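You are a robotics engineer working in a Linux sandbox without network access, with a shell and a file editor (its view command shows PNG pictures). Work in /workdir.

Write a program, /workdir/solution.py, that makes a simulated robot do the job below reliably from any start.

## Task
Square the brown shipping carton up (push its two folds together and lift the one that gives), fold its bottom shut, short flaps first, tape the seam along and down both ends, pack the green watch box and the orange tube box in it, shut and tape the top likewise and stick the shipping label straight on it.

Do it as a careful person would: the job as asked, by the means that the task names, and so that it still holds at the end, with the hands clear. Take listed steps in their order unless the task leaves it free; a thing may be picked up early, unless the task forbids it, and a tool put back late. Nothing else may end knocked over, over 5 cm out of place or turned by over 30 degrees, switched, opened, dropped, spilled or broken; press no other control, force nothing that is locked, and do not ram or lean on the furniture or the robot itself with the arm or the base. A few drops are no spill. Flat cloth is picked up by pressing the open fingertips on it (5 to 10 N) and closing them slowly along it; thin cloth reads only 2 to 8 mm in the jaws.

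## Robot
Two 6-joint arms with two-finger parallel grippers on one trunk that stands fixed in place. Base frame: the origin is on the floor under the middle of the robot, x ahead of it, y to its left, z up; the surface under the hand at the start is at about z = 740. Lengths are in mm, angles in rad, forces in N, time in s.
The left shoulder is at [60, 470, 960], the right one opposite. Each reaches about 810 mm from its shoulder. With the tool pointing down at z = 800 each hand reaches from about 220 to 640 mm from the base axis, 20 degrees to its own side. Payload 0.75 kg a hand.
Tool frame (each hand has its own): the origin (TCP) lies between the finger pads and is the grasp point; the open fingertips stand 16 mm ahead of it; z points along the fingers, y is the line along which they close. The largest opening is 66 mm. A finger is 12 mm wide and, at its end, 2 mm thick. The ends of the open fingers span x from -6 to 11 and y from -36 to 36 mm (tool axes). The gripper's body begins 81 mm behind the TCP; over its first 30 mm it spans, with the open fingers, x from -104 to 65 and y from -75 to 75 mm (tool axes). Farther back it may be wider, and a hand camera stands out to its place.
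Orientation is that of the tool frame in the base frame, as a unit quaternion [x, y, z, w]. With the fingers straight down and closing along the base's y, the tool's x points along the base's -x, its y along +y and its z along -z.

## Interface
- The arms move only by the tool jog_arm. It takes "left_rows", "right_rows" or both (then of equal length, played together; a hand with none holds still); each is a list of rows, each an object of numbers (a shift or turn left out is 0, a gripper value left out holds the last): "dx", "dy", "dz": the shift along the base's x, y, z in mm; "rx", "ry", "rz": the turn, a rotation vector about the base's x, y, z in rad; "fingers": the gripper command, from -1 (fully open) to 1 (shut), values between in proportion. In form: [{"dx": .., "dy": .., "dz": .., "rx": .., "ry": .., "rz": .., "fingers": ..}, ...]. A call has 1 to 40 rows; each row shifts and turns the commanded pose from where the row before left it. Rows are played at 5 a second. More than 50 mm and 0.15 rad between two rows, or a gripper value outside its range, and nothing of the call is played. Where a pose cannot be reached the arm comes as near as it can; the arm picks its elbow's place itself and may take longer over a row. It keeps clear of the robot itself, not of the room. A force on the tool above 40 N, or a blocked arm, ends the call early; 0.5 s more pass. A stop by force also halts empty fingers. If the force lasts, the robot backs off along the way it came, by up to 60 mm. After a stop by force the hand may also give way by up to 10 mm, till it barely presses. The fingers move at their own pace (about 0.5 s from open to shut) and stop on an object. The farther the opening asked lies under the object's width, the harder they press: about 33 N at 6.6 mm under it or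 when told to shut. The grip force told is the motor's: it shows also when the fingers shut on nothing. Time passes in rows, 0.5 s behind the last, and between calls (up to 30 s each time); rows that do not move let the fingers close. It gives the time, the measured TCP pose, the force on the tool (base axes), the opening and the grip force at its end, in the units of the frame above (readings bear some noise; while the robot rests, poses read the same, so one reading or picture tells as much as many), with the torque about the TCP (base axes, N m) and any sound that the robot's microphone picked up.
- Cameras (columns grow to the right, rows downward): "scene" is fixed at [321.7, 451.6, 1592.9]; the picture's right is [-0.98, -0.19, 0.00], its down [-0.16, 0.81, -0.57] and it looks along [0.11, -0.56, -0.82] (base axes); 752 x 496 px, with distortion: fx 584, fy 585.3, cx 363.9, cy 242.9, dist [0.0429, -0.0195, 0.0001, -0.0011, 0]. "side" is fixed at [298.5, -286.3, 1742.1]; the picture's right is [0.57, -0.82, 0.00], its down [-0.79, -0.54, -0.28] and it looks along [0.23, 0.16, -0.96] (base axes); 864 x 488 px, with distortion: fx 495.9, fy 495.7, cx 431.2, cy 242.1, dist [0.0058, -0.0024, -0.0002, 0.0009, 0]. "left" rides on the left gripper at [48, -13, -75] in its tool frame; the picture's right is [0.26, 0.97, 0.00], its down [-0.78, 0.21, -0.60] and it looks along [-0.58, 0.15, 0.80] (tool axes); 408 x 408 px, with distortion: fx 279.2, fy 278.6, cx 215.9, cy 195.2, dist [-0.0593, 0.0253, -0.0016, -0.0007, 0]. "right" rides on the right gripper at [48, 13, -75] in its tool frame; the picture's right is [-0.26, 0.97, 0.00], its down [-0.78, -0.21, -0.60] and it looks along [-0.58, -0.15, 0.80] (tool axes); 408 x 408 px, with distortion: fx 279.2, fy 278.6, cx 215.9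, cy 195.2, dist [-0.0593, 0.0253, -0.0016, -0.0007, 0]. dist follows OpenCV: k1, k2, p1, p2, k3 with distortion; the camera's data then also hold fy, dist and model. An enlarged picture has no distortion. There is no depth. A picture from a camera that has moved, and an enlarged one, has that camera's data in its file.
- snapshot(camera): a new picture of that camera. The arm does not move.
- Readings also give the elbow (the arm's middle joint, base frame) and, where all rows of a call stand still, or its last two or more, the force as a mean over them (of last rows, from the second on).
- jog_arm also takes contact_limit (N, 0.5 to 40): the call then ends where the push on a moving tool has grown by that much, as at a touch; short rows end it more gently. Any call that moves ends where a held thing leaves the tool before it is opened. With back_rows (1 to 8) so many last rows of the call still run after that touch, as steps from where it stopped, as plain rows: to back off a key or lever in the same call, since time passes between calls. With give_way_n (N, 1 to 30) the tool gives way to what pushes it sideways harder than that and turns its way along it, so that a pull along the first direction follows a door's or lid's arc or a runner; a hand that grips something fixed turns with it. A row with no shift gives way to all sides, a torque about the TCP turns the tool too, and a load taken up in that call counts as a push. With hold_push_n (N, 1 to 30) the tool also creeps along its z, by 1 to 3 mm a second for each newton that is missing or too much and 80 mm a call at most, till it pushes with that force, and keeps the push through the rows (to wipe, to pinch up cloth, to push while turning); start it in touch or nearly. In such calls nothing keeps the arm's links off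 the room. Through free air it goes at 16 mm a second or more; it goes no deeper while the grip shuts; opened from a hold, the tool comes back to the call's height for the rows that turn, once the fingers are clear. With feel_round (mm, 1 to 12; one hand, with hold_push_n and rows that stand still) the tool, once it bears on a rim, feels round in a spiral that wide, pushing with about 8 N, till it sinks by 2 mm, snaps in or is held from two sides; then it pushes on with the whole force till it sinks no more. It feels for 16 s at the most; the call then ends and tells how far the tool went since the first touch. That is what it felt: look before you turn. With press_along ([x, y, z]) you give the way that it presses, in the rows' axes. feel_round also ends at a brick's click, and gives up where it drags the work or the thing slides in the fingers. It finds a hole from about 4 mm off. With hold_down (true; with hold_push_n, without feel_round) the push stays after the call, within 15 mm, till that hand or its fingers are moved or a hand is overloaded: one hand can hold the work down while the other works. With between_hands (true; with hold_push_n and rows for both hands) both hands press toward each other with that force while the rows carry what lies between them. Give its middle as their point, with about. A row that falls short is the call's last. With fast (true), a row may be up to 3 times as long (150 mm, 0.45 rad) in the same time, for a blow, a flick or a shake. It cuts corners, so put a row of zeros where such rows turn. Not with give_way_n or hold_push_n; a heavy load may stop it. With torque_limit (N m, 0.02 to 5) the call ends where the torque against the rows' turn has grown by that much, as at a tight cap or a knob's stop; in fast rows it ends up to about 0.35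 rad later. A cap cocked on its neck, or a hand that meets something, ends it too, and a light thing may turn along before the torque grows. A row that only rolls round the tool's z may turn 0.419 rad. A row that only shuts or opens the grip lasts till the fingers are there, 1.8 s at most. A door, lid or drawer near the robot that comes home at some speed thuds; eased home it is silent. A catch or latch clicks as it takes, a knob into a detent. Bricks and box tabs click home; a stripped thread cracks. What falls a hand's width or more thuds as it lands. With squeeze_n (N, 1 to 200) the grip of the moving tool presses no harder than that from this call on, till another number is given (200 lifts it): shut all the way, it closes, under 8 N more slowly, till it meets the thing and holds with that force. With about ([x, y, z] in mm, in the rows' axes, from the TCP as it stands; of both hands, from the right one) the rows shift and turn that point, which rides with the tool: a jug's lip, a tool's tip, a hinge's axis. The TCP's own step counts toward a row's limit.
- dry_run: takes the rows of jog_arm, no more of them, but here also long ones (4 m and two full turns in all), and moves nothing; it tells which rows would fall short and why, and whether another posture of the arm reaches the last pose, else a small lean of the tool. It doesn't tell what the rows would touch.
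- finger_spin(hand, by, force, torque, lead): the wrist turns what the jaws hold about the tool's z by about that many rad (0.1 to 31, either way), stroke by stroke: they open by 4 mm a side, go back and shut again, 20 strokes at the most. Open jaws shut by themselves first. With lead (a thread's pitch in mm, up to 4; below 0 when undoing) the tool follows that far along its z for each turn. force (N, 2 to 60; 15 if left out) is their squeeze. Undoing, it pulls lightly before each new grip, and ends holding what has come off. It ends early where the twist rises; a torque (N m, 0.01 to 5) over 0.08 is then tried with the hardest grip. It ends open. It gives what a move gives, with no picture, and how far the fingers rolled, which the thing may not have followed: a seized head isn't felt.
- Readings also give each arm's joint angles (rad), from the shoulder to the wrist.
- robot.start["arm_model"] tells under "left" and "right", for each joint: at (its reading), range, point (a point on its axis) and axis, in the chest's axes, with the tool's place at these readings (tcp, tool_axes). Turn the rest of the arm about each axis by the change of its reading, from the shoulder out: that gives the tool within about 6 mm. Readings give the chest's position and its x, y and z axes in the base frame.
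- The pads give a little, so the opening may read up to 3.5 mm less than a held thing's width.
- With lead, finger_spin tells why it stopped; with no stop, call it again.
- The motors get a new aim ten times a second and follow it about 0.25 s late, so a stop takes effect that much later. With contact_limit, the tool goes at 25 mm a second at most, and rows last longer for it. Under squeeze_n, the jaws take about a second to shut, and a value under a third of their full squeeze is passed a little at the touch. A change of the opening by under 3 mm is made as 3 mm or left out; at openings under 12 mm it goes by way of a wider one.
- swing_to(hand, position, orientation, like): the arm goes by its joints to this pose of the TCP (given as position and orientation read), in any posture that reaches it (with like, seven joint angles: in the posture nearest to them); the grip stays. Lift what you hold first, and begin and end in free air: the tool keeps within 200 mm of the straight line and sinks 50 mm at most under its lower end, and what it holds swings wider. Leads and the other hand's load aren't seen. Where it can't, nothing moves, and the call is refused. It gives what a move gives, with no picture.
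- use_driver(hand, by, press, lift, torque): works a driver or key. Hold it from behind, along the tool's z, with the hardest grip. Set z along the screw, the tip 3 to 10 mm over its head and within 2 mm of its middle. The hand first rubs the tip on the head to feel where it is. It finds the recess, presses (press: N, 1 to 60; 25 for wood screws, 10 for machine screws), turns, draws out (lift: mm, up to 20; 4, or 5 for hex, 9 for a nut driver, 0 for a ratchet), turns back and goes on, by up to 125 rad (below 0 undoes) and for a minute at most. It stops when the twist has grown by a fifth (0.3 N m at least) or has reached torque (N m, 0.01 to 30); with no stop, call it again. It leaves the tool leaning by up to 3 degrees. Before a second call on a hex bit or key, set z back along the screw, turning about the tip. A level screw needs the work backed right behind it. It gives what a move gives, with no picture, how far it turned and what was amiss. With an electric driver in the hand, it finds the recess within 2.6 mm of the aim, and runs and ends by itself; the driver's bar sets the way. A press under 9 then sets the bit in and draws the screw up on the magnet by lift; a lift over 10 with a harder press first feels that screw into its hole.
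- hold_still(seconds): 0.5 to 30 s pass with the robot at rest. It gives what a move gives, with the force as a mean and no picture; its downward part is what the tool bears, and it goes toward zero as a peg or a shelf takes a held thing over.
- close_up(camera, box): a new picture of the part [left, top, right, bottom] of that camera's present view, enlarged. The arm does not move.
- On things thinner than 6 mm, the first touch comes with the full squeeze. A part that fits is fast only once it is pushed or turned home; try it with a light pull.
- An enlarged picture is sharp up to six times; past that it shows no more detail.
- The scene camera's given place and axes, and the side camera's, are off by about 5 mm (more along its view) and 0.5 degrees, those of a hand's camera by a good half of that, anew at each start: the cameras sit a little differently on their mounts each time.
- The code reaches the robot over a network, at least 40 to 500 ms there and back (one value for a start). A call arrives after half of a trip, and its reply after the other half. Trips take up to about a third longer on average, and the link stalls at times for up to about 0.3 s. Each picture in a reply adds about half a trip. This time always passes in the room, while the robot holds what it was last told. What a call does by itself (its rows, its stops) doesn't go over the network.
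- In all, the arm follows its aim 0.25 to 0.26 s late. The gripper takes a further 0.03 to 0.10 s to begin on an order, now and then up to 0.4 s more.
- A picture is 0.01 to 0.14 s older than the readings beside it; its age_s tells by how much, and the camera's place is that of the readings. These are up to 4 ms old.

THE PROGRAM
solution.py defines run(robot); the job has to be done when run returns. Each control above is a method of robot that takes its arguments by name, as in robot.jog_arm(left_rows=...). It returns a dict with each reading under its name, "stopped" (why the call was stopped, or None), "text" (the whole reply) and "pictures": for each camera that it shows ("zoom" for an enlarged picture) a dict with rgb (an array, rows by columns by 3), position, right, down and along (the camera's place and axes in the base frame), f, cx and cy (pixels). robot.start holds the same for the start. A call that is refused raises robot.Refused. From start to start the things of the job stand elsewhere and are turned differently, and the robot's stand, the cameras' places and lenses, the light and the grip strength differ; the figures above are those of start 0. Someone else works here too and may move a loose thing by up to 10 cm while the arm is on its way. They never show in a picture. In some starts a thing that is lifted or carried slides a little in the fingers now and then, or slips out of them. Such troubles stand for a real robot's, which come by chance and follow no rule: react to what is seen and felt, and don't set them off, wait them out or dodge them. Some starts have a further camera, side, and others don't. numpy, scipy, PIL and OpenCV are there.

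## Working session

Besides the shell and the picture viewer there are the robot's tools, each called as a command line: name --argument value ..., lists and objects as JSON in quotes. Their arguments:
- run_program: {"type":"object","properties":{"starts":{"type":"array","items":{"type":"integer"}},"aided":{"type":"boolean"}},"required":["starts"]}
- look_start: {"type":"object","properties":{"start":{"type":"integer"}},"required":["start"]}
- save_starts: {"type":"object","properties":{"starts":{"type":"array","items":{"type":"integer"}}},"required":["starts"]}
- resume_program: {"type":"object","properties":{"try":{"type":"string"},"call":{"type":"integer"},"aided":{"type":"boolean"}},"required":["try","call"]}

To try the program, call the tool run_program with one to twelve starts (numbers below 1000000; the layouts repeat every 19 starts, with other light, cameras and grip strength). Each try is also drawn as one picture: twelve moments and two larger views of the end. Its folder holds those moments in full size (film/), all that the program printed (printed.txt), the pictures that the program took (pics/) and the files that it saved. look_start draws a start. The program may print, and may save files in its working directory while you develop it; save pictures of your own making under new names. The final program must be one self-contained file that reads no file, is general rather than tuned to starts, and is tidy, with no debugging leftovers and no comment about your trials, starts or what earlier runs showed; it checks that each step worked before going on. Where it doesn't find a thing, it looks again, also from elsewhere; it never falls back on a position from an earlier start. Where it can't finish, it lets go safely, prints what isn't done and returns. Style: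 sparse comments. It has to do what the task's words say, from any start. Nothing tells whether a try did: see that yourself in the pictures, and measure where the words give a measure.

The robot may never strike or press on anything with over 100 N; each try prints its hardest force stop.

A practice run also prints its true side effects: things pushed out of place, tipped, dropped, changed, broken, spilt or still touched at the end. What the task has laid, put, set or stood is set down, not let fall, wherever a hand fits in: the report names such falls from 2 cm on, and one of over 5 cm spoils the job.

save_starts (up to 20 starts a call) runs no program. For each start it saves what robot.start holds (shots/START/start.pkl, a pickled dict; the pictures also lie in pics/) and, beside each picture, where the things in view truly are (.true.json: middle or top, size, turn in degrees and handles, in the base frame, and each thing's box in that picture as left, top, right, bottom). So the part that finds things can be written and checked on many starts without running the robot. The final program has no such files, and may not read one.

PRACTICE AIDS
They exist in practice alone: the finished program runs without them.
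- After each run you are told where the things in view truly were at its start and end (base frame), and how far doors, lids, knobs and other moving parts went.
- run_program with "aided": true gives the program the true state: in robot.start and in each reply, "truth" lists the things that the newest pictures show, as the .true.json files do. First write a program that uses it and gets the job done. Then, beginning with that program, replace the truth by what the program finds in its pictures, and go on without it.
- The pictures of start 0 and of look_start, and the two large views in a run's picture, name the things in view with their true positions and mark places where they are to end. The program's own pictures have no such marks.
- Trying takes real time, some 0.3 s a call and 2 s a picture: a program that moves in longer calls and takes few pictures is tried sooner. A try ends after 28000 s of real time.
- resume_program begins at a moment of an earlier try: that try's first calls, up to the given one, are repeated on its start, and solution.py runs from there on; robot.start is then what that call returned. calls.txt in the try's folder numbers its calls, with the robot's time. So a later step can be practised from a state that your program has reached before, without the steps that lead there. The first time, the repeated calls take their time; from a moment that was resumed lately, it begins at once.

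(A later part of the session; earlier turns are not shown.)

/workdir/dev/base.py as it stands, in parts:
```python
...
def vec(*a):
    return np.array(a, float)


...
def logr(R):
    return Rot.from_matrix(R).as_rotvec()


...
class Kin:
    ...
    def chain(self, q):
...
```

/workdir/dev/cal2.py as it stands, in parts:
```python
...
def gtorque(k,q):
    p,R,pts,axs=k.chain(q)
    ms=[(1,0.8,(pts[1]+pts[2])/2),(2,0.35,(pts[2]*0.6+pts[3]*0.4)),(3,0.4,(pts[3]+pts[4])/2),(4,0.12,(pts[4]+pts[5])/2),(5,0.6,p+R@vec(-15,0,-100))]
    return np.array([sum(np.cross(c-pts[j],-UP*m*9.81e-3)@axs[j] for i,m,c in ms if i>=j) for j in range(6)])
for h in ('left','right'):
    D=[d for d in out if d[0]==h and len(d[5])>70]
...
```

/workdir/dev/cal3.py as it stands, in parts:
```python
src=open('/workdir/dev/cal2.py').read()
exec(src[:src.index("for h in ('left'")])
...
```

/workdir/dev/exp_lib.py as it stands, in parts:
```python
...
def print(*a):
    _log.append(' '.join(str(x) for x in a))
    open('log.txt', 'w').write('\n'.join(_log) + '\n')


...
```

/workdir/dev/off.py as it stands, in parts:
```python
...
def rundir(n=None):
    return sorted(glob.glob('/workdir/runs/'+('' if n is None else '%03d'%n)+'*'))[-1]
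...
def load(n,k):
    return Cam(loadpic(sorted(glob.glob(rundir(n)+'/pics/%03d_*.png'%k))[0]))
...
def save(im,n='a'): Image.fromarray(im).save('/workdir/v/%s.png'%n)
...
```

run_program --starts '[12,3]' --aided true

```text
start 12: the program ran to its end; ended at 456 s after 283 calls; force stops 0; side effects: none; picture: runs/010_start12/film.png
truly, at the start (base frame, mm): brown shipping carton middle [495.0, -155.0, 742.0], turned -93.0 degrees; green watch box middle [389.0, 143.0, 770.0], turned -154.0 degrees; brown shipping carton inside top [448.0, -153.0, 818.0], turned -93.0 degrees; orange tube box middle [503.0, 274.0, 768.0], turned 94.0 degrees; shipping label middle [628.0, 120.0, 815.0], turned -103.0 degrees; order board middle [433.0, 194.0, 744.0], turned -75.0 degrees; brown shipping carton left bottom flap middle [409.0, -121.0, 748.0], turned to 0.0 degrees (shut 90.0, open 0.0); brown shipping carton front bottom flap middle [404.0, -151.0, 742.0], turned to 0.0 degrees (shut 90.0, open 0.0); brown shipping carton back bottom flap middle [397.0, -301.0, 751.0], turned to 0.0 degrees (shut 90.0, open 0.0); brown shipping carton left wall middle [496.0, -125.0, 748.0], turned to 2.0 degrees (shut 90.0, open 0.0); brown shipping carton right bottom flap middle [400.0, -331.0, 744.0], turned to -0.0 degrees (shut 90.0, open 0.0); brown shipping carton back wall middle [488.0, -305.0, 751.0], turned to 178.0 degrees (shut 90.0, open 0.0); brown shipping carton right wall middle [487.0, -335.0, 744.0], turned to 2.0 degrees (shut 90.0, open 0.0); brown shipping carton left top flap middle [584.0, -129.0, 748.0], turned to 0.0 degrees (shut 90.0, open 0.0); label feeder middle [653.0, 114.0, 777.0], turned -103.0 degrees; brown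 shipping carton front top flap middle [586.0, -159.0, 742.0], turned to 0.0 degrees (shut 90.0, open 0.0)
truly, at the end (base frame, mm): brown shipping carton middle [495.0, -155.0, 742.0], turned -93.0 degrees; green watch box middle [389.0, 143.0, 770.0], turned -154.0 degrees; brown shipping carton inside top [448.0, -153.0, 818.0], turned -93.0 degrees; orange tube box middle [503.0, 274.0, 768.0], turned 94.0 degrees; shipping label middle [628.0, 120.0, 815.0], turned -103.0 degrees; red tape gun middle [489.0, -506.0, 769.0], turned 5.0 degrees; order board middle [433.0, 194.0, 744.0], turned -75.0 degrees; brown shipping carton right bottom flap middle [400.0, -331.0, 744.0], turned to -0.0 degrees (shut 90.0, open 0.0); brown shipping carton back bottom flap middle [397.0, -301.0, 751.0], turned to 0.0 degrees (shut 90.0, open 0.0); brown shipping carton right wall middle [487.0, -335.0, 744.0], turned to 2.0 degrees (shut 90.0, open 0.0); brown shipping carton back wall middle [488.0, -305.0, 751.0], turned to 178.0 degrees (shut 90.0, open 0.0)
truly, parts that move: brown shipping carton left bottom flap turns from 90 (shut) to 0 (open) degrees: 0 at the start, 0 to 0 on the way, 0 at the end; brown shipping carton front bottom flap turns from 90 (shut) to 0 (open) degrees: 0 at the start, 0 to 0 on the way, 0 at the end; brown shipping carton back bottom flap turns from 90 (shut) to 0 (open) degrees: 0 at the start, 0 to 0 on the way, 0 at the end; brown shipping carton left wall turns from 90 (shut) to 0 (open) degrees: 2 at the start, 2 to 2 on the way, 2 at the end; brown shipping carton right bottom flap turns from 90 (shut) to 0 (open) degrees: -0 at the start, -0 to -0 on the way, -0 at the end; brown shipping carton back wall turns from 90 (shut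) to 0 (open) degrees: 178 at the start, 178 to 178 on the way, 178 at the end; brown shipping carton right wall turns from 90 (shut) to 0 (open) degrees: 2 at the start, 2 to 2 on the way, 2 at the end; brown shipping carton left top flap turns from 90 (shut) to 0 (open) degrees: 0 at the start, 0 to 0 on the way, 0 at the end

start 3: the program ran to its end; ended at 539 s after 283 calls; force stops 0; side effects: none; picture: runs/010_start3/film.png
truly, at the start (base frame, mm): brown shipping carton middle [448.0, -181.0, 742.0], turned -62.0 degrees; green watch box middle [355.0, 156.0, 770.0], turned 29.0 degrees; brown shipping carton inside top [406.0, -203.0, 818.0], turned -62.0 degrees; orange tube box middle [484.0, 79.0, 768.0], turned -121.0 degrees; shipping label middle [621.0, 72.0, 815.0], turned -90.0 degrees; brown shipping carton left bottom flap middle [357.0, -195.0, 748.0], turned to 0.0 degrees (shut 90.0, open 0.0); brown shipping carton front bottom flap middle [367.0, -223.0, 742.0], turned to 0.0 degrees (shut 90.0, open 0.0); brown shipping carton left wall middle [434.0, -154.0, 748.0], turned to 2.0 degrees (shut 90.0, open 0.0); order board middle [425.0, 120.0, 744.0], turned -106.0 degrees; brown shipping carton back bottom flap middle [437.0, -356.0, 751.0], turned to 0.0 degrees (shut 90.0, open 0.0); brown shipping carton left top flap middle [511.0, -113.0, 748.0], turned to 0.0 degrees (shut 90.0, open 0.0); brown shipping carton front top flap middle [529.0, -138.0, 742.0], turned to 0.0 degrees (shut 90.0, open 0.0); brown shipping carton back wall middle [518.0, -313.0, 751.0], turned to 178.0 degrees (shut 90.0, open 0.0); brown shipping carton right bottom flap middle [455.0, -381.0, 744.0], turned to -0.0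 degrees (shut 90.0, open 0.0); brown shipping carton right wall middle [532.0, -340.0, 744.0], turned to 2.0 degrees (shut 90.0, open 0.0); brown shipping carton back top flap middle [599.0, -271.0, 751.0], turned to 0.0 degrees (shut 90.0, open 0.0)
truly, at the end (base frame, mm): brown shipping carton middle [448.0, -181.0, 742.0], turned -62.0 degrees; green watch box middle [355.0, 156.0, 770.0], turned 29.0 degrees; brown shipping carton inside top [406.0, -203.0, 818.0], turned -62.0 degrees; orange tube box middle [484.0, 79.0, 768.0], turned -121.0 degrees; shipping label middle [621.0, 72.0, 815.0], turned -90.0 degrees; red tape gun middle [481.0, -574.0, 769.0], turned 12.0 degrees; brown shipping carton right bottom flap middle [455.0, -381.0, 744.0], turned to -0.0 degrees (shut 90.0, open 0.0); brown shipping carton back bottom flap middle [437.0, -356.0, 751.0], turned to 0.0 degrees (shut 90.0, open 0.0); brown shipping carton right wall middle [532.0, -340.0, 744.0], turned to 2.0 degrees (shut 90.0, open 0.0); brown shipping carton back wall middle [518.0, -313.0, 751.0], turned to 178.0 degrees (shut 90.0, open 0.0)
truly, parts that move: brown shipping carton left bottom flap turns from 90 (shut) to 0 (open) degrees: 0 at the start, 0 to 0 on the way, 0 at the end; brown shipping carton front bottom flap turns from 90 (shut) to 0 (open) degrees: 0 at the start, 0 to 0 on the way, 0 at the end; brown shipping carton left wall turns from 90 (shut) to 0 (open) degrees: 2 at the start, 2 to 2 on the way, 2 at the end; brown shipping carton back bottom flap turns from 90 (shut) to 0 (open) degrees: 0 at the start, 0 to 0 on the way, 0 at the end; brown shipping carton left top flap turns from 90 (shut) to 0 (open) degrees: 0 at the start, 0 to 0 on the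 way, 0 at the end; brown shipping carton front top flap turns from 90 (shut) to 0 (open) degrees: 0 at the start, 0 to 0 on the way, 0 at the end; brown shipping carton back wall turns from 90 (shut) to 0 (open) degrees: 178 at the start, 178 to 178 on the way, 178 at the end; brown shipping carton right bottom flap turns from 90 (shut) to 0 (open) degrees: -0 at the start, -0 to -0 on the way, -0 at the end
```

```bash
cd /workdir; dev/lg | head; cat > dev/lag1.py <<'E'
src=open('/workdir/dev/cal2.py').read()
exec(src[:src.index("for h in ('left'")])
W,H=380,230
im=np.full((H*3,W*4,3),255,np.uint8)
for n,col in ((10,0),(11,1)):
  data,model=pickle.load(open(rundir(n)+'/lag.pkl','rb'))
  for h in ('left','right'):
    k=Kin(model[h],vec(0,0,960),np.eye(3)); D=[d for d in data if d[0]==h]
    tq=np.array([gtorque(k,d[5]) for d in D]); e=np.array([d[2]-d[5] for d in D]); e1=np.array([d[2]-d[4] for d in D]); mv=np.array([d[5]-d[3] for d in D])
    for j in range(6):
        m=abs(mv[:,j])>0.012; s=np.sign(mv[m,j])
        A=np.c_[np.ones(m.sum()),tq[m,j],s,s*abs(tq[m,j])]
        x=np.linalg.lstsq(A,e[m,j]*1000,rcond=None)[0]
        print(n,h,j,m.sum(),x,'res %.1f'%np.std(A@x-e[m,j]*1000),'settle %.1f'%(1000*np.std(e1[:,j]-e[:,j])))
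        for i in range(len(D)):
            X=(np.clip(mv[i,j],-.15,.15)/0.32+0.5)*W+W*((j%2)*2+col); Y=H*(j//2)+H/2-e[i,j]*1000*2.5
            cv2.circle(im,(int(X),int(Y)),2,(255,0,0) if h=='left' else (0,0,255),-1)
        cv2.line(im,(0,H*(j//2)+H//2),(W*4,H*(j//2)+H//2),(0,0,0))
save(im)
E
python3 dev/lag1.py
```

```text
10 left 0 40 [5.48 0.   2.06 0.  ] res 4.6 settle 0.7
10 left 1 38 [40.97 -7.48 14.61  0.48] res 9.3 settle 1.4
10 left 2 45 [-59.68  21.13  17.69  -2.14] res 14.7 settle 2.3
10 left 3 52 [-12.86  -8.49   2.11   6.65] res 17.9 settle 2.6
10 left 4 58 [-17.8  -68.61   3.87  -5.01] res 19.0 settle 2.2
10 left 5 55 [  12.28 -312.8    -0.59    2.56] res 17.1 settle 2.1
10 right 0 45 [-0.96  0.    1.74  0.  ] res 5.1 settle 0.6
10 right 1 38 [-1.77 -1.1   2.44  1.64] res 5.8 settle 1.4
10 right 2 46 [ 34.74 -10.74   4.46   0.33] res 12.7 settle 2.0
10 right 3 58 [ 4.99 14.61  4.79 -3.2 ] res 21.1 settle 1.9
10 right 4 51 [ -9.3    2.28  10.03 -17.92] res 14.4 settle 2.1
10 right 5 54 [   0.69 -490.18    3.27   17.41] res 16.4 settle 1.8cat: /workdir/runs/010_start3/log.txt: No such file or directory
Traceback (most recent call last):
  File "/workdir/dev/lag1.py", line 6, in <module>
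    data,model=pickle.load(open(rundir(n)+'/lag.pkl','rb'))
                                ~~~~~~^^^
  File "<string>", line 7, in rundir
IndexError: list index out of range
```

View /workdir/v/a.png

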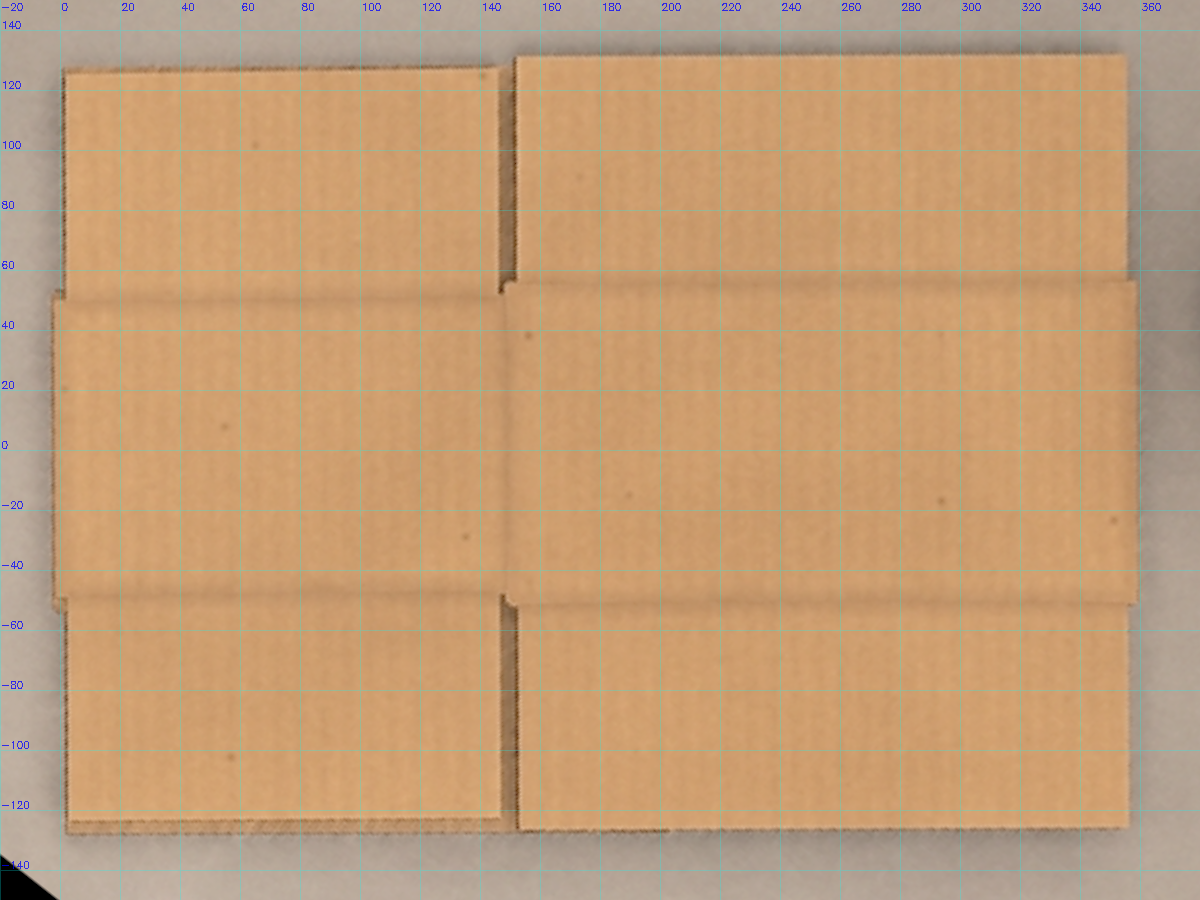

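```bash
cd /workdir; sed -i "s/for n,col in ((10,0),(11,1)):/for n,col in (('010_start12',0),('010_start3',1)):/; s/rundir(n)+'\/lag.pkl'/'runs\/'+n+'\/lag.pkl'/" dev/lag1.py; python3 dev/lag1.py | tail -12
```

```text
010_start3 left 0 40 [5.48 0.   2.06 0.  ] res 4.6 settle 0.7
010_start3 left 1 38 [40.97 -7.48 14.61  0.48] res 9.3 settle 1.4
010_start3 left 2 45 [-59.68  21.13  17.69  -2.14] res 14.7 settle 2.3
010_start3 left 3 52 [-12.86  -8.49   2.11   6.65] res 17.9 settle 2.6
010_start3 left 4 58 [-17.8  -68.61   3.87  -5.01] res 19.0 settle 2.2
010_start3 left 5 55 [  12.28 -312.8    -0.59    2.56] res 17.1 settle 2.1
010_start3 right 0 45 [-0.96  0.    1.74  0.  ] res 5.1 settle 0.6
010_start3 right 1 38 [-1.77 -1.1   2.44  1.64] res 5.8 settle 1.4
010_start3 right 2 46 [ 34.74 -10.74   4.46   0.33] res 12.7 settle 2.0
010_start3 right 3 58 [ 4.99 14.61  4.79 -3.2 ] res 21.1 settle 1.9
010_start3 right 4 51 [ -9.3    2.28  10.03 -17.92] res 14.4 settle 2.1
010_start3 right 5 54 [   0.69 -490.18    3.27   17.41] res 16.4 settle 1.8
```

View /workdir/v/a.png

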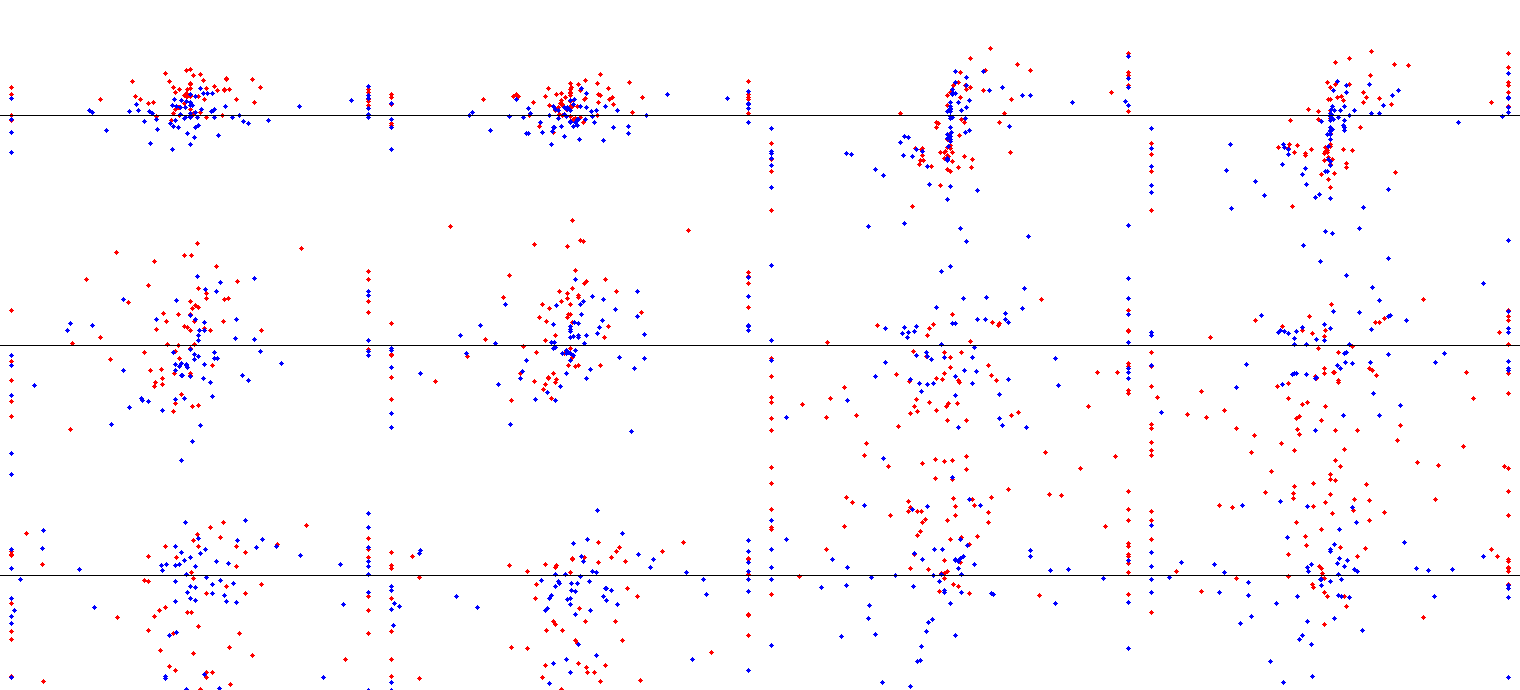

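```bash
cd /workdir; cat > dev/lag2.py <<'E'
src=open('/workdir/dev/cal2.py').read()
exec(src[:src.index("for h in ('left'")])
data,model=pickle.load(open('runs/010_start12/lag.pkl','rb'))
h='left'; k=Kin(model[h],vec(0,0,960),np.eye(3))
np.set_printoptions(precision=1)
for d in [d for d in data if d[0]==h][:25]:
    p,R=k.chain(d[2])[:2]; p1,R1=k.chain(d[5])[:2]
    print('dcmd',((d[2]-d[1])*1000).astype(int),'dq',((d[5]-d[3])*1000).astype(int),'e',((d[2]-d[5])*1000).astype(int),p-p1,np.degrees(logr(R@R1.T)),np.array(d[7]))
E
python3 dev/lag2.py | tr -s ' '
```

```text
dcmd [ 267 401 -56 -979 -241 768] dq [ 267 370 -24 -976 -262 741] e [ 3 16 -9 -12 8 26] [ 2.9 -1. -1.4] [ 0.4 -0.8 0.8] [-2. 0.7 0.9]
dcmd [-13 30 14 -44 78 -24] dq [ -8 30 4 -45 74 -21] e [ 0 17 0 -11 12 22] [ 0.1 1.8 -4.1] [ 0.9 -0. 1. ] [-1. -0.7 0.3]
dcmd [-13 -31 22 -7 43 -48] dq [-14 -11 16 -6 46 -50] e [ 0 -2 5 -13 8 23] [-1.4 2.1 2.2] [ 0.6 -1. 0.8] [ 4. -1.4 -0.9]
dcmd [ 1 -10 12 4 7 9] dq [ 0 -9 12 0 2 3] e [ 2 -3 6 -9 13 30] [-2.8 1.7 1.9] [ 0.5 -1.2 1.2] [ 3.7 -1.1 -0.7]
dcmd [-12 9 30 -39 -41 -36] dq [-12 -2 28 -34 -34 -34] e [ 2 7 9 -14 7 29] [-1.2 1.4 -2.5] [ 0.8 -0.6 0.7] [ 2.8 -1.4 1.3]
dcmd [ 718 281 -311 680 -208 -1949] dq [ 714 288 -315 685 -159 -1939] e [ 6 1 13 -19 -40 18] [ 1.6 -4.3 -3.6] [-1.2 -1.4 -0.6] [-2. 2.8 -0.4]
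dcmd [ -74 45 51 -113 12 97] dq [ -74 45 39 -103 2 83] e [ 6 0 25 -28 -31 32] [ 0.5 1. -5.3] [-0.1 -1.5 -0.3] [ 0. -0.1 1.9]
dcmd [ 25 -7 -8 -8 51 -85] dq [ 20 0 2 -11 52 -81] e [ 11 -7 14 -26 -32 28] [ 1. -4.3 0.3] [-1.1 -1.9 -0.7] [-0.3 1.9 -1.1]
dcmd [-18 -29 17 1 36 0] dq [-10 -16 14 -1 33 4] e [ 2 -20 18 -23 -29 23] [ 2.9 -1. 4.5] [-1.4 -2. -0.3] [ 2.8 -2.8 -0.7]
dcmd [ -8 5 -1 -30 -21 42] dq [ -8 -2 0 -27 -12 34] e [ 2 -12 17 -26 -38 31] [ 3.9 -2.5 1.6] [-1.6 -2.2 -0.3] [-0.1 -1.3 -0.6]
dcmd [-613 157 -642 408 357 2377] dq [-608 136 -611 376 312 2407] e [ -2 9 -14 5 7 1] [ 1.4 -0.8 -0.5] [-0.3 0.2 0.2] [-4.9 1.8 -1.1]
dcmd [ -26 -21 -26 -107 -47 -7] dq [ -27 2 -38 -102 -38 -4] e [ 0 -14 -2 0 -2 -1] [0.5 0. 8.5] [-0.5 -1. -0.1] [ 1.9 -0.2 -0.2]
dcmd [ 27 52 -40 44 -35 166] dq [ 26 27 -32 35 -35 159] e [ 0 9 -10 8 -2 4] [ 1.9 -2.6 -2.3] [-0.6 -0. 0.2] [-4.2 2.3 -0.4]
dcmd [ 0 6 -14 -19 4 -9] dq [ 0 9 -13 -16 1 -4] e [ 0 6 -11 6 1 0] [ 1.6 -1.6 -0.4] [-0.4 -0. 0.1] [-5.4 2.6 -1.9]
dcmd [ 4 -18 9 -21 41 -6] dq [ 3 -2 0 -18 38 -7] e [ 0 -9 -1 3 3 0] [-1. -0.7 5.4] [-0.4 -0.3 0. ] [-0.2 0. -0.6]
dcmd [ 520 360 -203 -599 -604 -1163] dq [ 515 335 -175 -566 -611 -1181] e [ 6 15 -28 -29 9 18] [ 2.1 -3.2 3.5] [-0.1 -1.5 0.5] [-3.6 5.3 0.2]
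dcmd [ -32 -7 -106 60 -19 -20] dq [ -31 9 -100 58 -20 -26] e [ 5 -1 -33 -27 11 25] [ 2.5 -2.3 17.4] [-1.4 -2.1 1. ] [-1.7 2. -2. ]
dcmd [ 37 26 11 -80 24 27] dq [ 33 13 1 -78 16 32] e [ 10 11 -24 -28 19 20] [-0.9 -2.5 4.1] [ 0. -1.3 0.8] [ 0.4 -1.3 1.2]
dcmd [-10 12 7 -47 2 -30] dq [ -5 14 7 -43 6 -35] e [ 4 10 -24 -32 16 25] [ 2.2 -0. 5.8] [-0.2 -1.6 1.1] [-5.2 5.6 0.7]
dcmd [ 13 9 -16 -21 2 -5] dq [ 12 7 -13 -27 7 -2] e [ 6 13 -26 -26 11 21] [ 1.1 -2.3 4.6] [-0.4 -1.4 0.7] [-4.6 6. 0.5]
dcmd [ 33 -17 159 1436 -248 -1942] dq [ 28 12 93 1404 -176 -1913] e [ 10 -16 38 5 -59 -7] [-1.6 -4. 1.7] [-1.4 -1.3 0.8] [ 0.6 -1.2 1.3]
dcmd [ 34 -7 -35 45 156 16] dq [ 39 -2 -30 42 151 16] e [ 6 -21 33 8 -54 -7] [ 0.7 -4.3 6.5] [-1.8 -1.2 1. ] [-3.3 4.6 -0.8]
dcmd [-44 57 -93 40 -46 74] dq [-46 50 -86 40 -49 74] e [ 7 -14 26 7 -51 -8] [ 0.7 -4.8 4.8] [-1.6 -1.2 1. ] [-4.2 5.9 0.3]
dcmd [-10 15 4 -41 -47 -7] dq [-12 19 -5 -30 -35 -9] e [ 9 -17 35 -2 -64 -6] [ 1.5 -4.5 3.6] [-1.4 -1.8 1.1] [-4.2 4.8 0.8]
dcmd [15 1 1 -5 17 9] dq [14 2 1 -5 5 7] e [ 10 -18 35 -3 -51 -4] [-1.4 -3.9 2.7] [-1. -1.4 0.7] [-4.6 6.2 1. ]
```

```bash
cd /workdir; echo ------; cat dev/base.py; echo ------; cat dev/exp_lib.py
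```

```text
------
import math
import time
import numpy as np
import cv2
from scipy.spatial.transform import Rotation as Rot
from scipy.optimize import least_squares

TABLE = 740.0
UP = np.array([0.0, 0.0, 1.0])


def vec(*a):
    return np.array(a, float)


def unit(v):
    v = np.asarray(v, float)
    return v / np.linalg.norm(v)


def rotv(v):
    return cv2.Rodrigues(np.asarray(v, float))[0]


def logr(R):
    return Rot.from_matrix(R).as_rotvec()


def rotz(a):
    return rotv([0, 0, a])


def tool_frame(z, y):
    z = unit(z)
    y = unit(np.asarray(y, float) - z * np.dot(y, z))
    return np.column_stack([np.cross(y, z), y, z])


class Kin:
    def __init__(self, model, chest, axes):
        keep = [i for i, a in enumerate(model['axis']) if np.linalg.norm(a) > 0.5]
        A = np.array(axes, float).T
        self.keep = keep
        self.at = np.array(model['at'])[keep]
        self.range = np.array(model['range'])[keep]
        self.point = np.array(model['point'])[keep] @ A.T + chest
        self.axis = np.array([unit(model['axis'][i]) for i in keep]) @ A.T
        self.tcp = A @ model['tcp'] + chest
        t = A @ np.array(model['tool_axes']).T
        self.tool = tool_frame(t[:, 2], t[:, 1])

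    def chain(self, q):
        R, t = np.eye(3), np.zeros(3)
        pts, axs = np.zeros((6, 3)), np.zeros((6, 3))
        for i in range(6):
            pts[i], axs[i] = R @ self.point[i] + t, R @ self.axis[i]
            J = rotv(self.axis[i] * (q[i] - self.at[i]))
            t = t + R @ (self.point[i] - J @ self.point[i])
            R = R @ J
        return R @ self.tcp + t, R @ self.tool, pts, axs

    def ik(self, p, R, q):
        q = np.array(q, float)
        for _ in range(40):
            p0, R0, pts, axs = self.chain(q)
            e = np.r_[p - p0, 200 * cv2.Rodrigues(R @ R0.T)[0].ravel()]
            if np.linalg.norm(e) < 0.2:
                break
            J = np.hstack([np.cross(axs, p0 - pts), 200 * axs]).T
            d = J.T @ np.linalg.solve(J @ J.T + 100 * np.eye(6), e)
            q = np.clip(q + d * min(1, 0.4 / max(abs(d).max(), 1e-9)), self.range[:, 0], self.range[:, 1])
        return q, np.linalg.norm(e)


class Cam:
    def __init__(self, pic):
        self.rgb = pic.get('rgb')
        self.pos = np.array(pic['position'], float)
        R = np.column_stack([pic['right'], pic['down'], pic['along']])
        u, _, v = np.linalg.svd(R)
        self.R = u @ v
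        self.K = np.array([[pic['f'], 0, pic['cx']], [0, pic.get('fy', pic['f']), pic['cy']], [0, 0, 1.0]])
        self.dist = np.array(pic.get('dist', np.zeros(5)), float)

    def project(self, P):
        P = np.asarray(P, float)
        c = (P - self.pos) @ self.R
        z = np.maximum(c[..., 2], 1e-3)
        x, y = np.clip(c[..., 0] / z, -3, 3), np.clip(c[..., 1] / z, -3, 3)
        k1, k2, p1, p2, k3 = self.dist
        r2 = np.minimum(x * x + y * y, 1.5)
        s = 1 + r2 * (k1 + r2 * (k2 + r2 * k3))
        u = x * s + 2 * p1 * x * y + p2 * (r2 + 2 * x * x)
        v = y * s + p1 * (r2 + 2 * y * y) + 2 * p2 * x * y
        return np.stack([u * self.K[0, 0] + self.K[0, 2], v * self.K[1, 1] + self.K[1, 2]], -1)

    def rays(self, uv):
        uv = np.asarray(uv, float)
        n = cv2.undistortPoints(uv.reshape(-1, 1, 2), self.K, self.dist).reshape(-1, 2)
        d = np.c_[n, np.ones(len(n))] @ self.R.T
        return (d / np.linalg.norm(d, axis=1, keepdims=True)).reshape(uv.shape[:-1] + (3,))

    def on_level(self, uv, z):
        d = self.rays(uv)
        return self.pos + d * ((z - self.pos[2]) / d[..., 2])[..., None]
------

np.set_printoptions(precision=1, suppress=True, linewidth=200)
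HANDS = ('left', 'right')
_log = []


def print(*a):
    _log.append(' '.join(str(x) for x in a))
    open('log.txt', 'w').write('\n'.join(_log) + '\n')


class Bot:
    def __init__(self, robot, model=None):
        self.r = robot
        self.last = robot.start
        self.truth = {}
        self.note(robot.start)
        self.cmd = {h: self.pose(h) for h in HANDS}
        self.fixed = {}
        m = robot.start.get('arm_model') or model
        if m:
            self.kin = {h: Kin(m[h], np.array(robot.start['chest position']), robot.start['chest axes']) for h in HANDS}

    def note(self, r):
        if 'left_position' in r:
            self.last = r
        for t in (r.get('truth') or []):
            self.truth[t['name'].replace('brown shipping ', '')] = t
        return r

    def pose(self, h):
        return np.array(self.last[h + '_position'], float), Rot.from_quat(self.last[h + '_orientation']).as_matrix()

    def q(self, h):
        return np.array(self.last[h + '_joint angles'])[[0, 1, 3, 4, 5, 6]]

    def show(self, h, tag=''):
        p, R = self.pose(h)
        L = self.last
        print(tag, h[0], 't=%.0f' % L['time_s'], p, 'lag', self.cmd[h][0] - p, 'a%.0f' % np.degrees(np.linalg.norm(logr(R @ self.cmd[h][1].T))), 'F', np.array(L[h + '_force']), 'op', L[h + '_opening'], L[h + '_grip_force'])

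    def move(self, ways, grip=None, step=35, turn=0.12, **kw):
        """ways: hand -> list of (p, R); the lists run in step."""
        n = max(len(v) for v in ways.values())
        rows = {h: [] for h in ways}
        at = dict(self.cmd)
        for i in range(n):
            d = {}
            for h, v in ways.items():
                p, R = at[h]
                p1, R1 = v[min(i, len(v) - 1)]
                p1 = p if p1 is None else np.asarray(p1, float)
                R1 = R if R1 is None else R1
                d[h] = np.r_[p1 - p, logr(R1 @ R.T)]
                at[h] = p1, R1
            k = max(1, *(int(np.ceil(max(np.linalg.norm(x[:3]) / step, np.linalg.norm(x[3:]) / turn) - 1e-6)) for x in d.values()))
            for h in ways:
                rows[h] += [d[h] / k] * k
        return self.play(rows, grip, **kw)

    def play(self, rows, grip=None, **kw):
        n = max(len(v) for v in rows.values())
        for i in range(0, n, 40):
            a = {}
            for h, v in rows.items():
                v = (list(v) + [np.zeros(6)] * (n - len(v)))[i:i + 40]
                a[h + '_rows'] = [dict(zip(('dx', 'dy', 'dz', 'rx', 'ry', 'rz'), map(float, x))) for x in v]
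                if grip and h in grip:
                    for x in a[h + '_rows']:
                        x['fingers'] = float(grip[h])
                p, R = self.cmd[h]
                for x in v:
                    p, R = p + x[:3], rotv(x[3:]) @ R
                self.cmd[h] = p, R
            r = self.note(self.r.jog_arm(**a, **kw))
            extra = [l for l in r['text'].split('\n') if not l.startswith(('left_', 'right_', 'chest', 'time_s', 'left joints', 'right joints', 'truth'))]
            if extra:
                print('  NOTE', ' / '.join(extra)[:300])
            if r['stopped']:
                for h in (HANDS if 'now the measured' in r['stopped'] else rows):
                    self.cmd[h] = self.pose(h)
                break
        return r

    def go(self, h, p=None, R=None, grip=None, fix=0, **kw):
        r = self.move({h: [(p, R)]}, None if grip is None else {h: grip}, **kw)
        p, R = self.cmd[h]
        for _ in range(fix):
            e = p - self.pose(h)[0]
            if np.linalg.norm(e) < 1.5:
                break
            r = self.go(h, self.cmd[h][0] + e * min(1, 8 / np.linalg.norm(e)))
        return r

    def by(self, h, d, **kw):
        return self.go(h, self.cmd[h][0] + d, **kw)

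    def swing(self, h, p, R, q=None):
        kw = {} if q is None else {'like': [float(x) for x in np.insert(q, 2, 0)]}
        r = self.note(self.r.swing_to(hand=h, position=[float(x) for x in p], orientation=[float(x) for x in Rot.from_matrix(R).as_quat()], **kw))
        self.cmd[h] = np.asarray(p, float), R
        return r

    def snap(self, c):
        cam = Cam(self.note(self.r.snapshot(camera=c))['pictures'][c])
        self.fixed[c] = cam
        return cam

    def zoom(self, c, P, half):
        cam = self.snap(c) if c in HANDS or c not in self.fixed else self.fixed[c]
        u, v = cam.project(P)
        s = half * cam.K[0, 0] / np.linalg.norm(np.asarray(P) - cam.pos)
        H, W = cam.rgb.shape[:2]
        box = [max(0, u - s * W / H), max(0, v - s), min(W, u + s * W / H), min(H, v + s)]
        return Cam(self.note(self.r.close_up(camera=c, box=[int(b) for b in box]))['pictures']['zoom'])


DOWN = tool_frame([0, 0, -1], [0, 1, 0])


def state(b, tag=''):
    T = b.truth
    s = ' '.join('%s=%d' % (''.join(w[0] for w in n.split()[1:]), t['now']) for n, t in sorted(T.items()) if 'now' in t)
    c = T.get('carton', {})
    print(tag, '|', c.get('centre'), c.get('yaw'), c.get('tilt'), s)
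```

```bash
cd /workdir; cat dev/exp.py; echo -----; cat dev/mk.sh dev/lg dev/mont.py dev/off.py; ls runs; nproc
```

```text
import pickle
def run(robot):
    b=Bot(robot)
    rng=np.random.default_rng(2)
    data=[]
    park={'left':(vec(330,430,1050),DOWN),'right':(vec(330,-560,1080),DOWN)}
    b.move({h:[park[h]] for h in HANDS})
    for h in HANDS:
        k=b.kin[h]; n=0
        qc,_=k.ik(*b.cmd[h],b.q(h))
        while n<70:
            if n%5==0:
                q=np.array([rng.uniform(0.1,1.3),rng.uniform(-0.3,1.1),rng.uniform(0.3,2.2),rng.uniform(-1.2,1.2),rng.uniform(0.35,1.9),rng.uniform(-2,2)]); m=12
            else:
                q=qc+rng.normal(0,1,6)*[0.04,0.04,0.05,0.08,0.08,0.08]*(1 if n%5<3 else 0.3); m=3
            p,R,pts,_=k.chain(q)
            if not(870<p[2]<1060 and 270<p[0]<640 and pts[4][2]>930 and (p+R@vec(-110,0,-110))[2]>860 and q[4]>0.3 and q[2]>0.25 and q[1]<1.15): continue
            way=[k.chain(qc+(q-qc)*t)[:2] for t in np.linspace(0,1,m+1)[1:]]
            if min(w[0][2] for w in way)<850 or max(w[0][0] for w in way)>650: continue
            q0=b.q(h)
            b.move({h:way}); n+=1; q1=b.q(h); F1=b.last[h+'_force']
            b.note(robot.hold_still(seconds=0.6))
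            data.append((h,qc,q,q0,q1,b.q(h),F1,b.last[h+'_force'],b.last[h+'_torque'])); qc=q
        q,_=k.ik(*park[h],k.at)
        b.move({h:[k.chain(qc+(q-qc)*t)[:2] for t in np.linspace(0,1,14)[1:]]})
    pickle.dump((data,robot.start['arm_model']),open('lag.pkl','wb'))
-----
#!/bin/bash
cd /workdir; cat dev/base.py dev/exp_lib.py dev/exp.py > solution.py
#!/bin/bash
d=$(ls -d /workdir/runs/${1}* | tail -1); cat $d/log.txt; tail -12 $d/printed.txt
#!/usr/bin/env python3
import sys,glob,os
from PIL import Image, ImageDraw
# mont.py cols width pattern...
cols=int(sys.argv[1]); W=int(sys.argv[2])
run=sorted(glob.glob('/workdir/runs/*'))[-1]
fs=[]
for p in sys.argv[3:]:
    if p.startswith('@'):
        run=sorted(glob.glob('/workdir/runs/'+p[1:]+'*'))[-1]; continue
    fs+=sorted(glob.glob(p if p.startswith('/') else run+'/'+(p if '/' in p else 'pics/'+p)+('' if p.endswith(('png','jpg')) else '*.png')))
ims=[]
for f in fs:
    a=Image.open(f).convert('RGB'); h=int(W*0.66) if os.environ.get('SQ') is None else W
    s=min(W/a.size[0],h/a.size[1]); a=a.resize((int(a.size[0]*s),int(a.size[1]*s)),Image.LANCZOS)
    if os.environ.get('G'): a=a.point(lambda v:int(255*(v/255)**float(os.environ['G'])))
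    ImageDraw.Draw(a).text((3,3),os.path.basename(f)[:-4],fill=(0,255,255)); ims.append(a)
rows=(len(ims)+cols-1)//cols
im=Image.new('RGB',(W*cols,h*rows))
for k,a in enumerate(ims): im.paste(a,((k%cols)*W,(k//cols)*h))
im.save('/workdir/v/a.png'); print(len(ims),im.size)
import json,glob,pickle,sys
sys.path.insert(0,'/workdir/dev')
exec(open('/workdir/dev/base.py').read())
from PIL import Image
np.set_printoptions(precision=1, suppress=True, linewidth=200)
def rundir(n=None):
    return sorted(glob.glob('/workdir/runs/'+('' if n is None else '%03d'%n)+'*'))[-1]
def loadpic(path):
    d=json.load(open(path[:-4]+'.json')); d['rgb']=np.array(Image.open(path).convert('RGB')); return d
def load(n,k):
    return Cam(loadpic(sorted(glob.glob(rundir(n)+'/pics/%03d_*.png'%k))[0]))
def rect(cam,o,ex,ey,xr,yr,s=3,grid=20,g=0.7):
    xs=np.arange(xr[0],xr[1],1/s); ys=np.arange(yr[1],yr[0],-1/s)
    P=np.asarray(o,float)+xs[None,:,None]*np.asarray(ex,float)+ys[:,None,None]*np.asarray(ey,float)
    uv=cam.project(P).astype(np.float32)
    im=cv2.remap(cam.rgb,uv[...,0],uv[...,1],cv2.INTER_LINEAR)
    im=(255*(im/255.)**g).astype(np.uint8)
    if grid:
        o2=im.copy()
        for x in range(int(np.ceil(xr[0]/grid)*grid),int(xr[1]),grid):
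            c=int((x-xr[0])*s); cv2.line(o2,(c,0),(c,im.shape[0]),(0,255,255),1); cv2.putText(im,str(x),(c+1,10),0,0.33,(0,0,255))
        for y in range(int(np.ceil(yr[0]/grid)*grid),int(yr[1]),grid):
            c=int((yr[1]-y)*s); cv2.line(o2,(0,c),(im.shape[1],c),(0,255,255),1); cv2.putText(im,str(y),(1,c-2),0,0.33,(0,0,255))
        im=cv2.addWeighted(im,0.75,o2,0.25,0)
    return im
def save(im,n='a'): Image.fromarray(im).save('/workdir/v/%s.png'%n)
def start(s): return pickle.load(open('/workdir/shots/%d/start.pkl'%s,'rb'))
def truth(s):
    T={}
    for f in glob.glob('/workdir/shots/%d/pics/*.true.json'%s):
        for t in json.load(open(f))['things']: T[t['name'].replace('brown shipping ','')]=t
    return T
002_start17
003_start0
004_start0
005_start0
006_start0
007_start0
008_start12
009_start12
010_start12
010_start3
2
```

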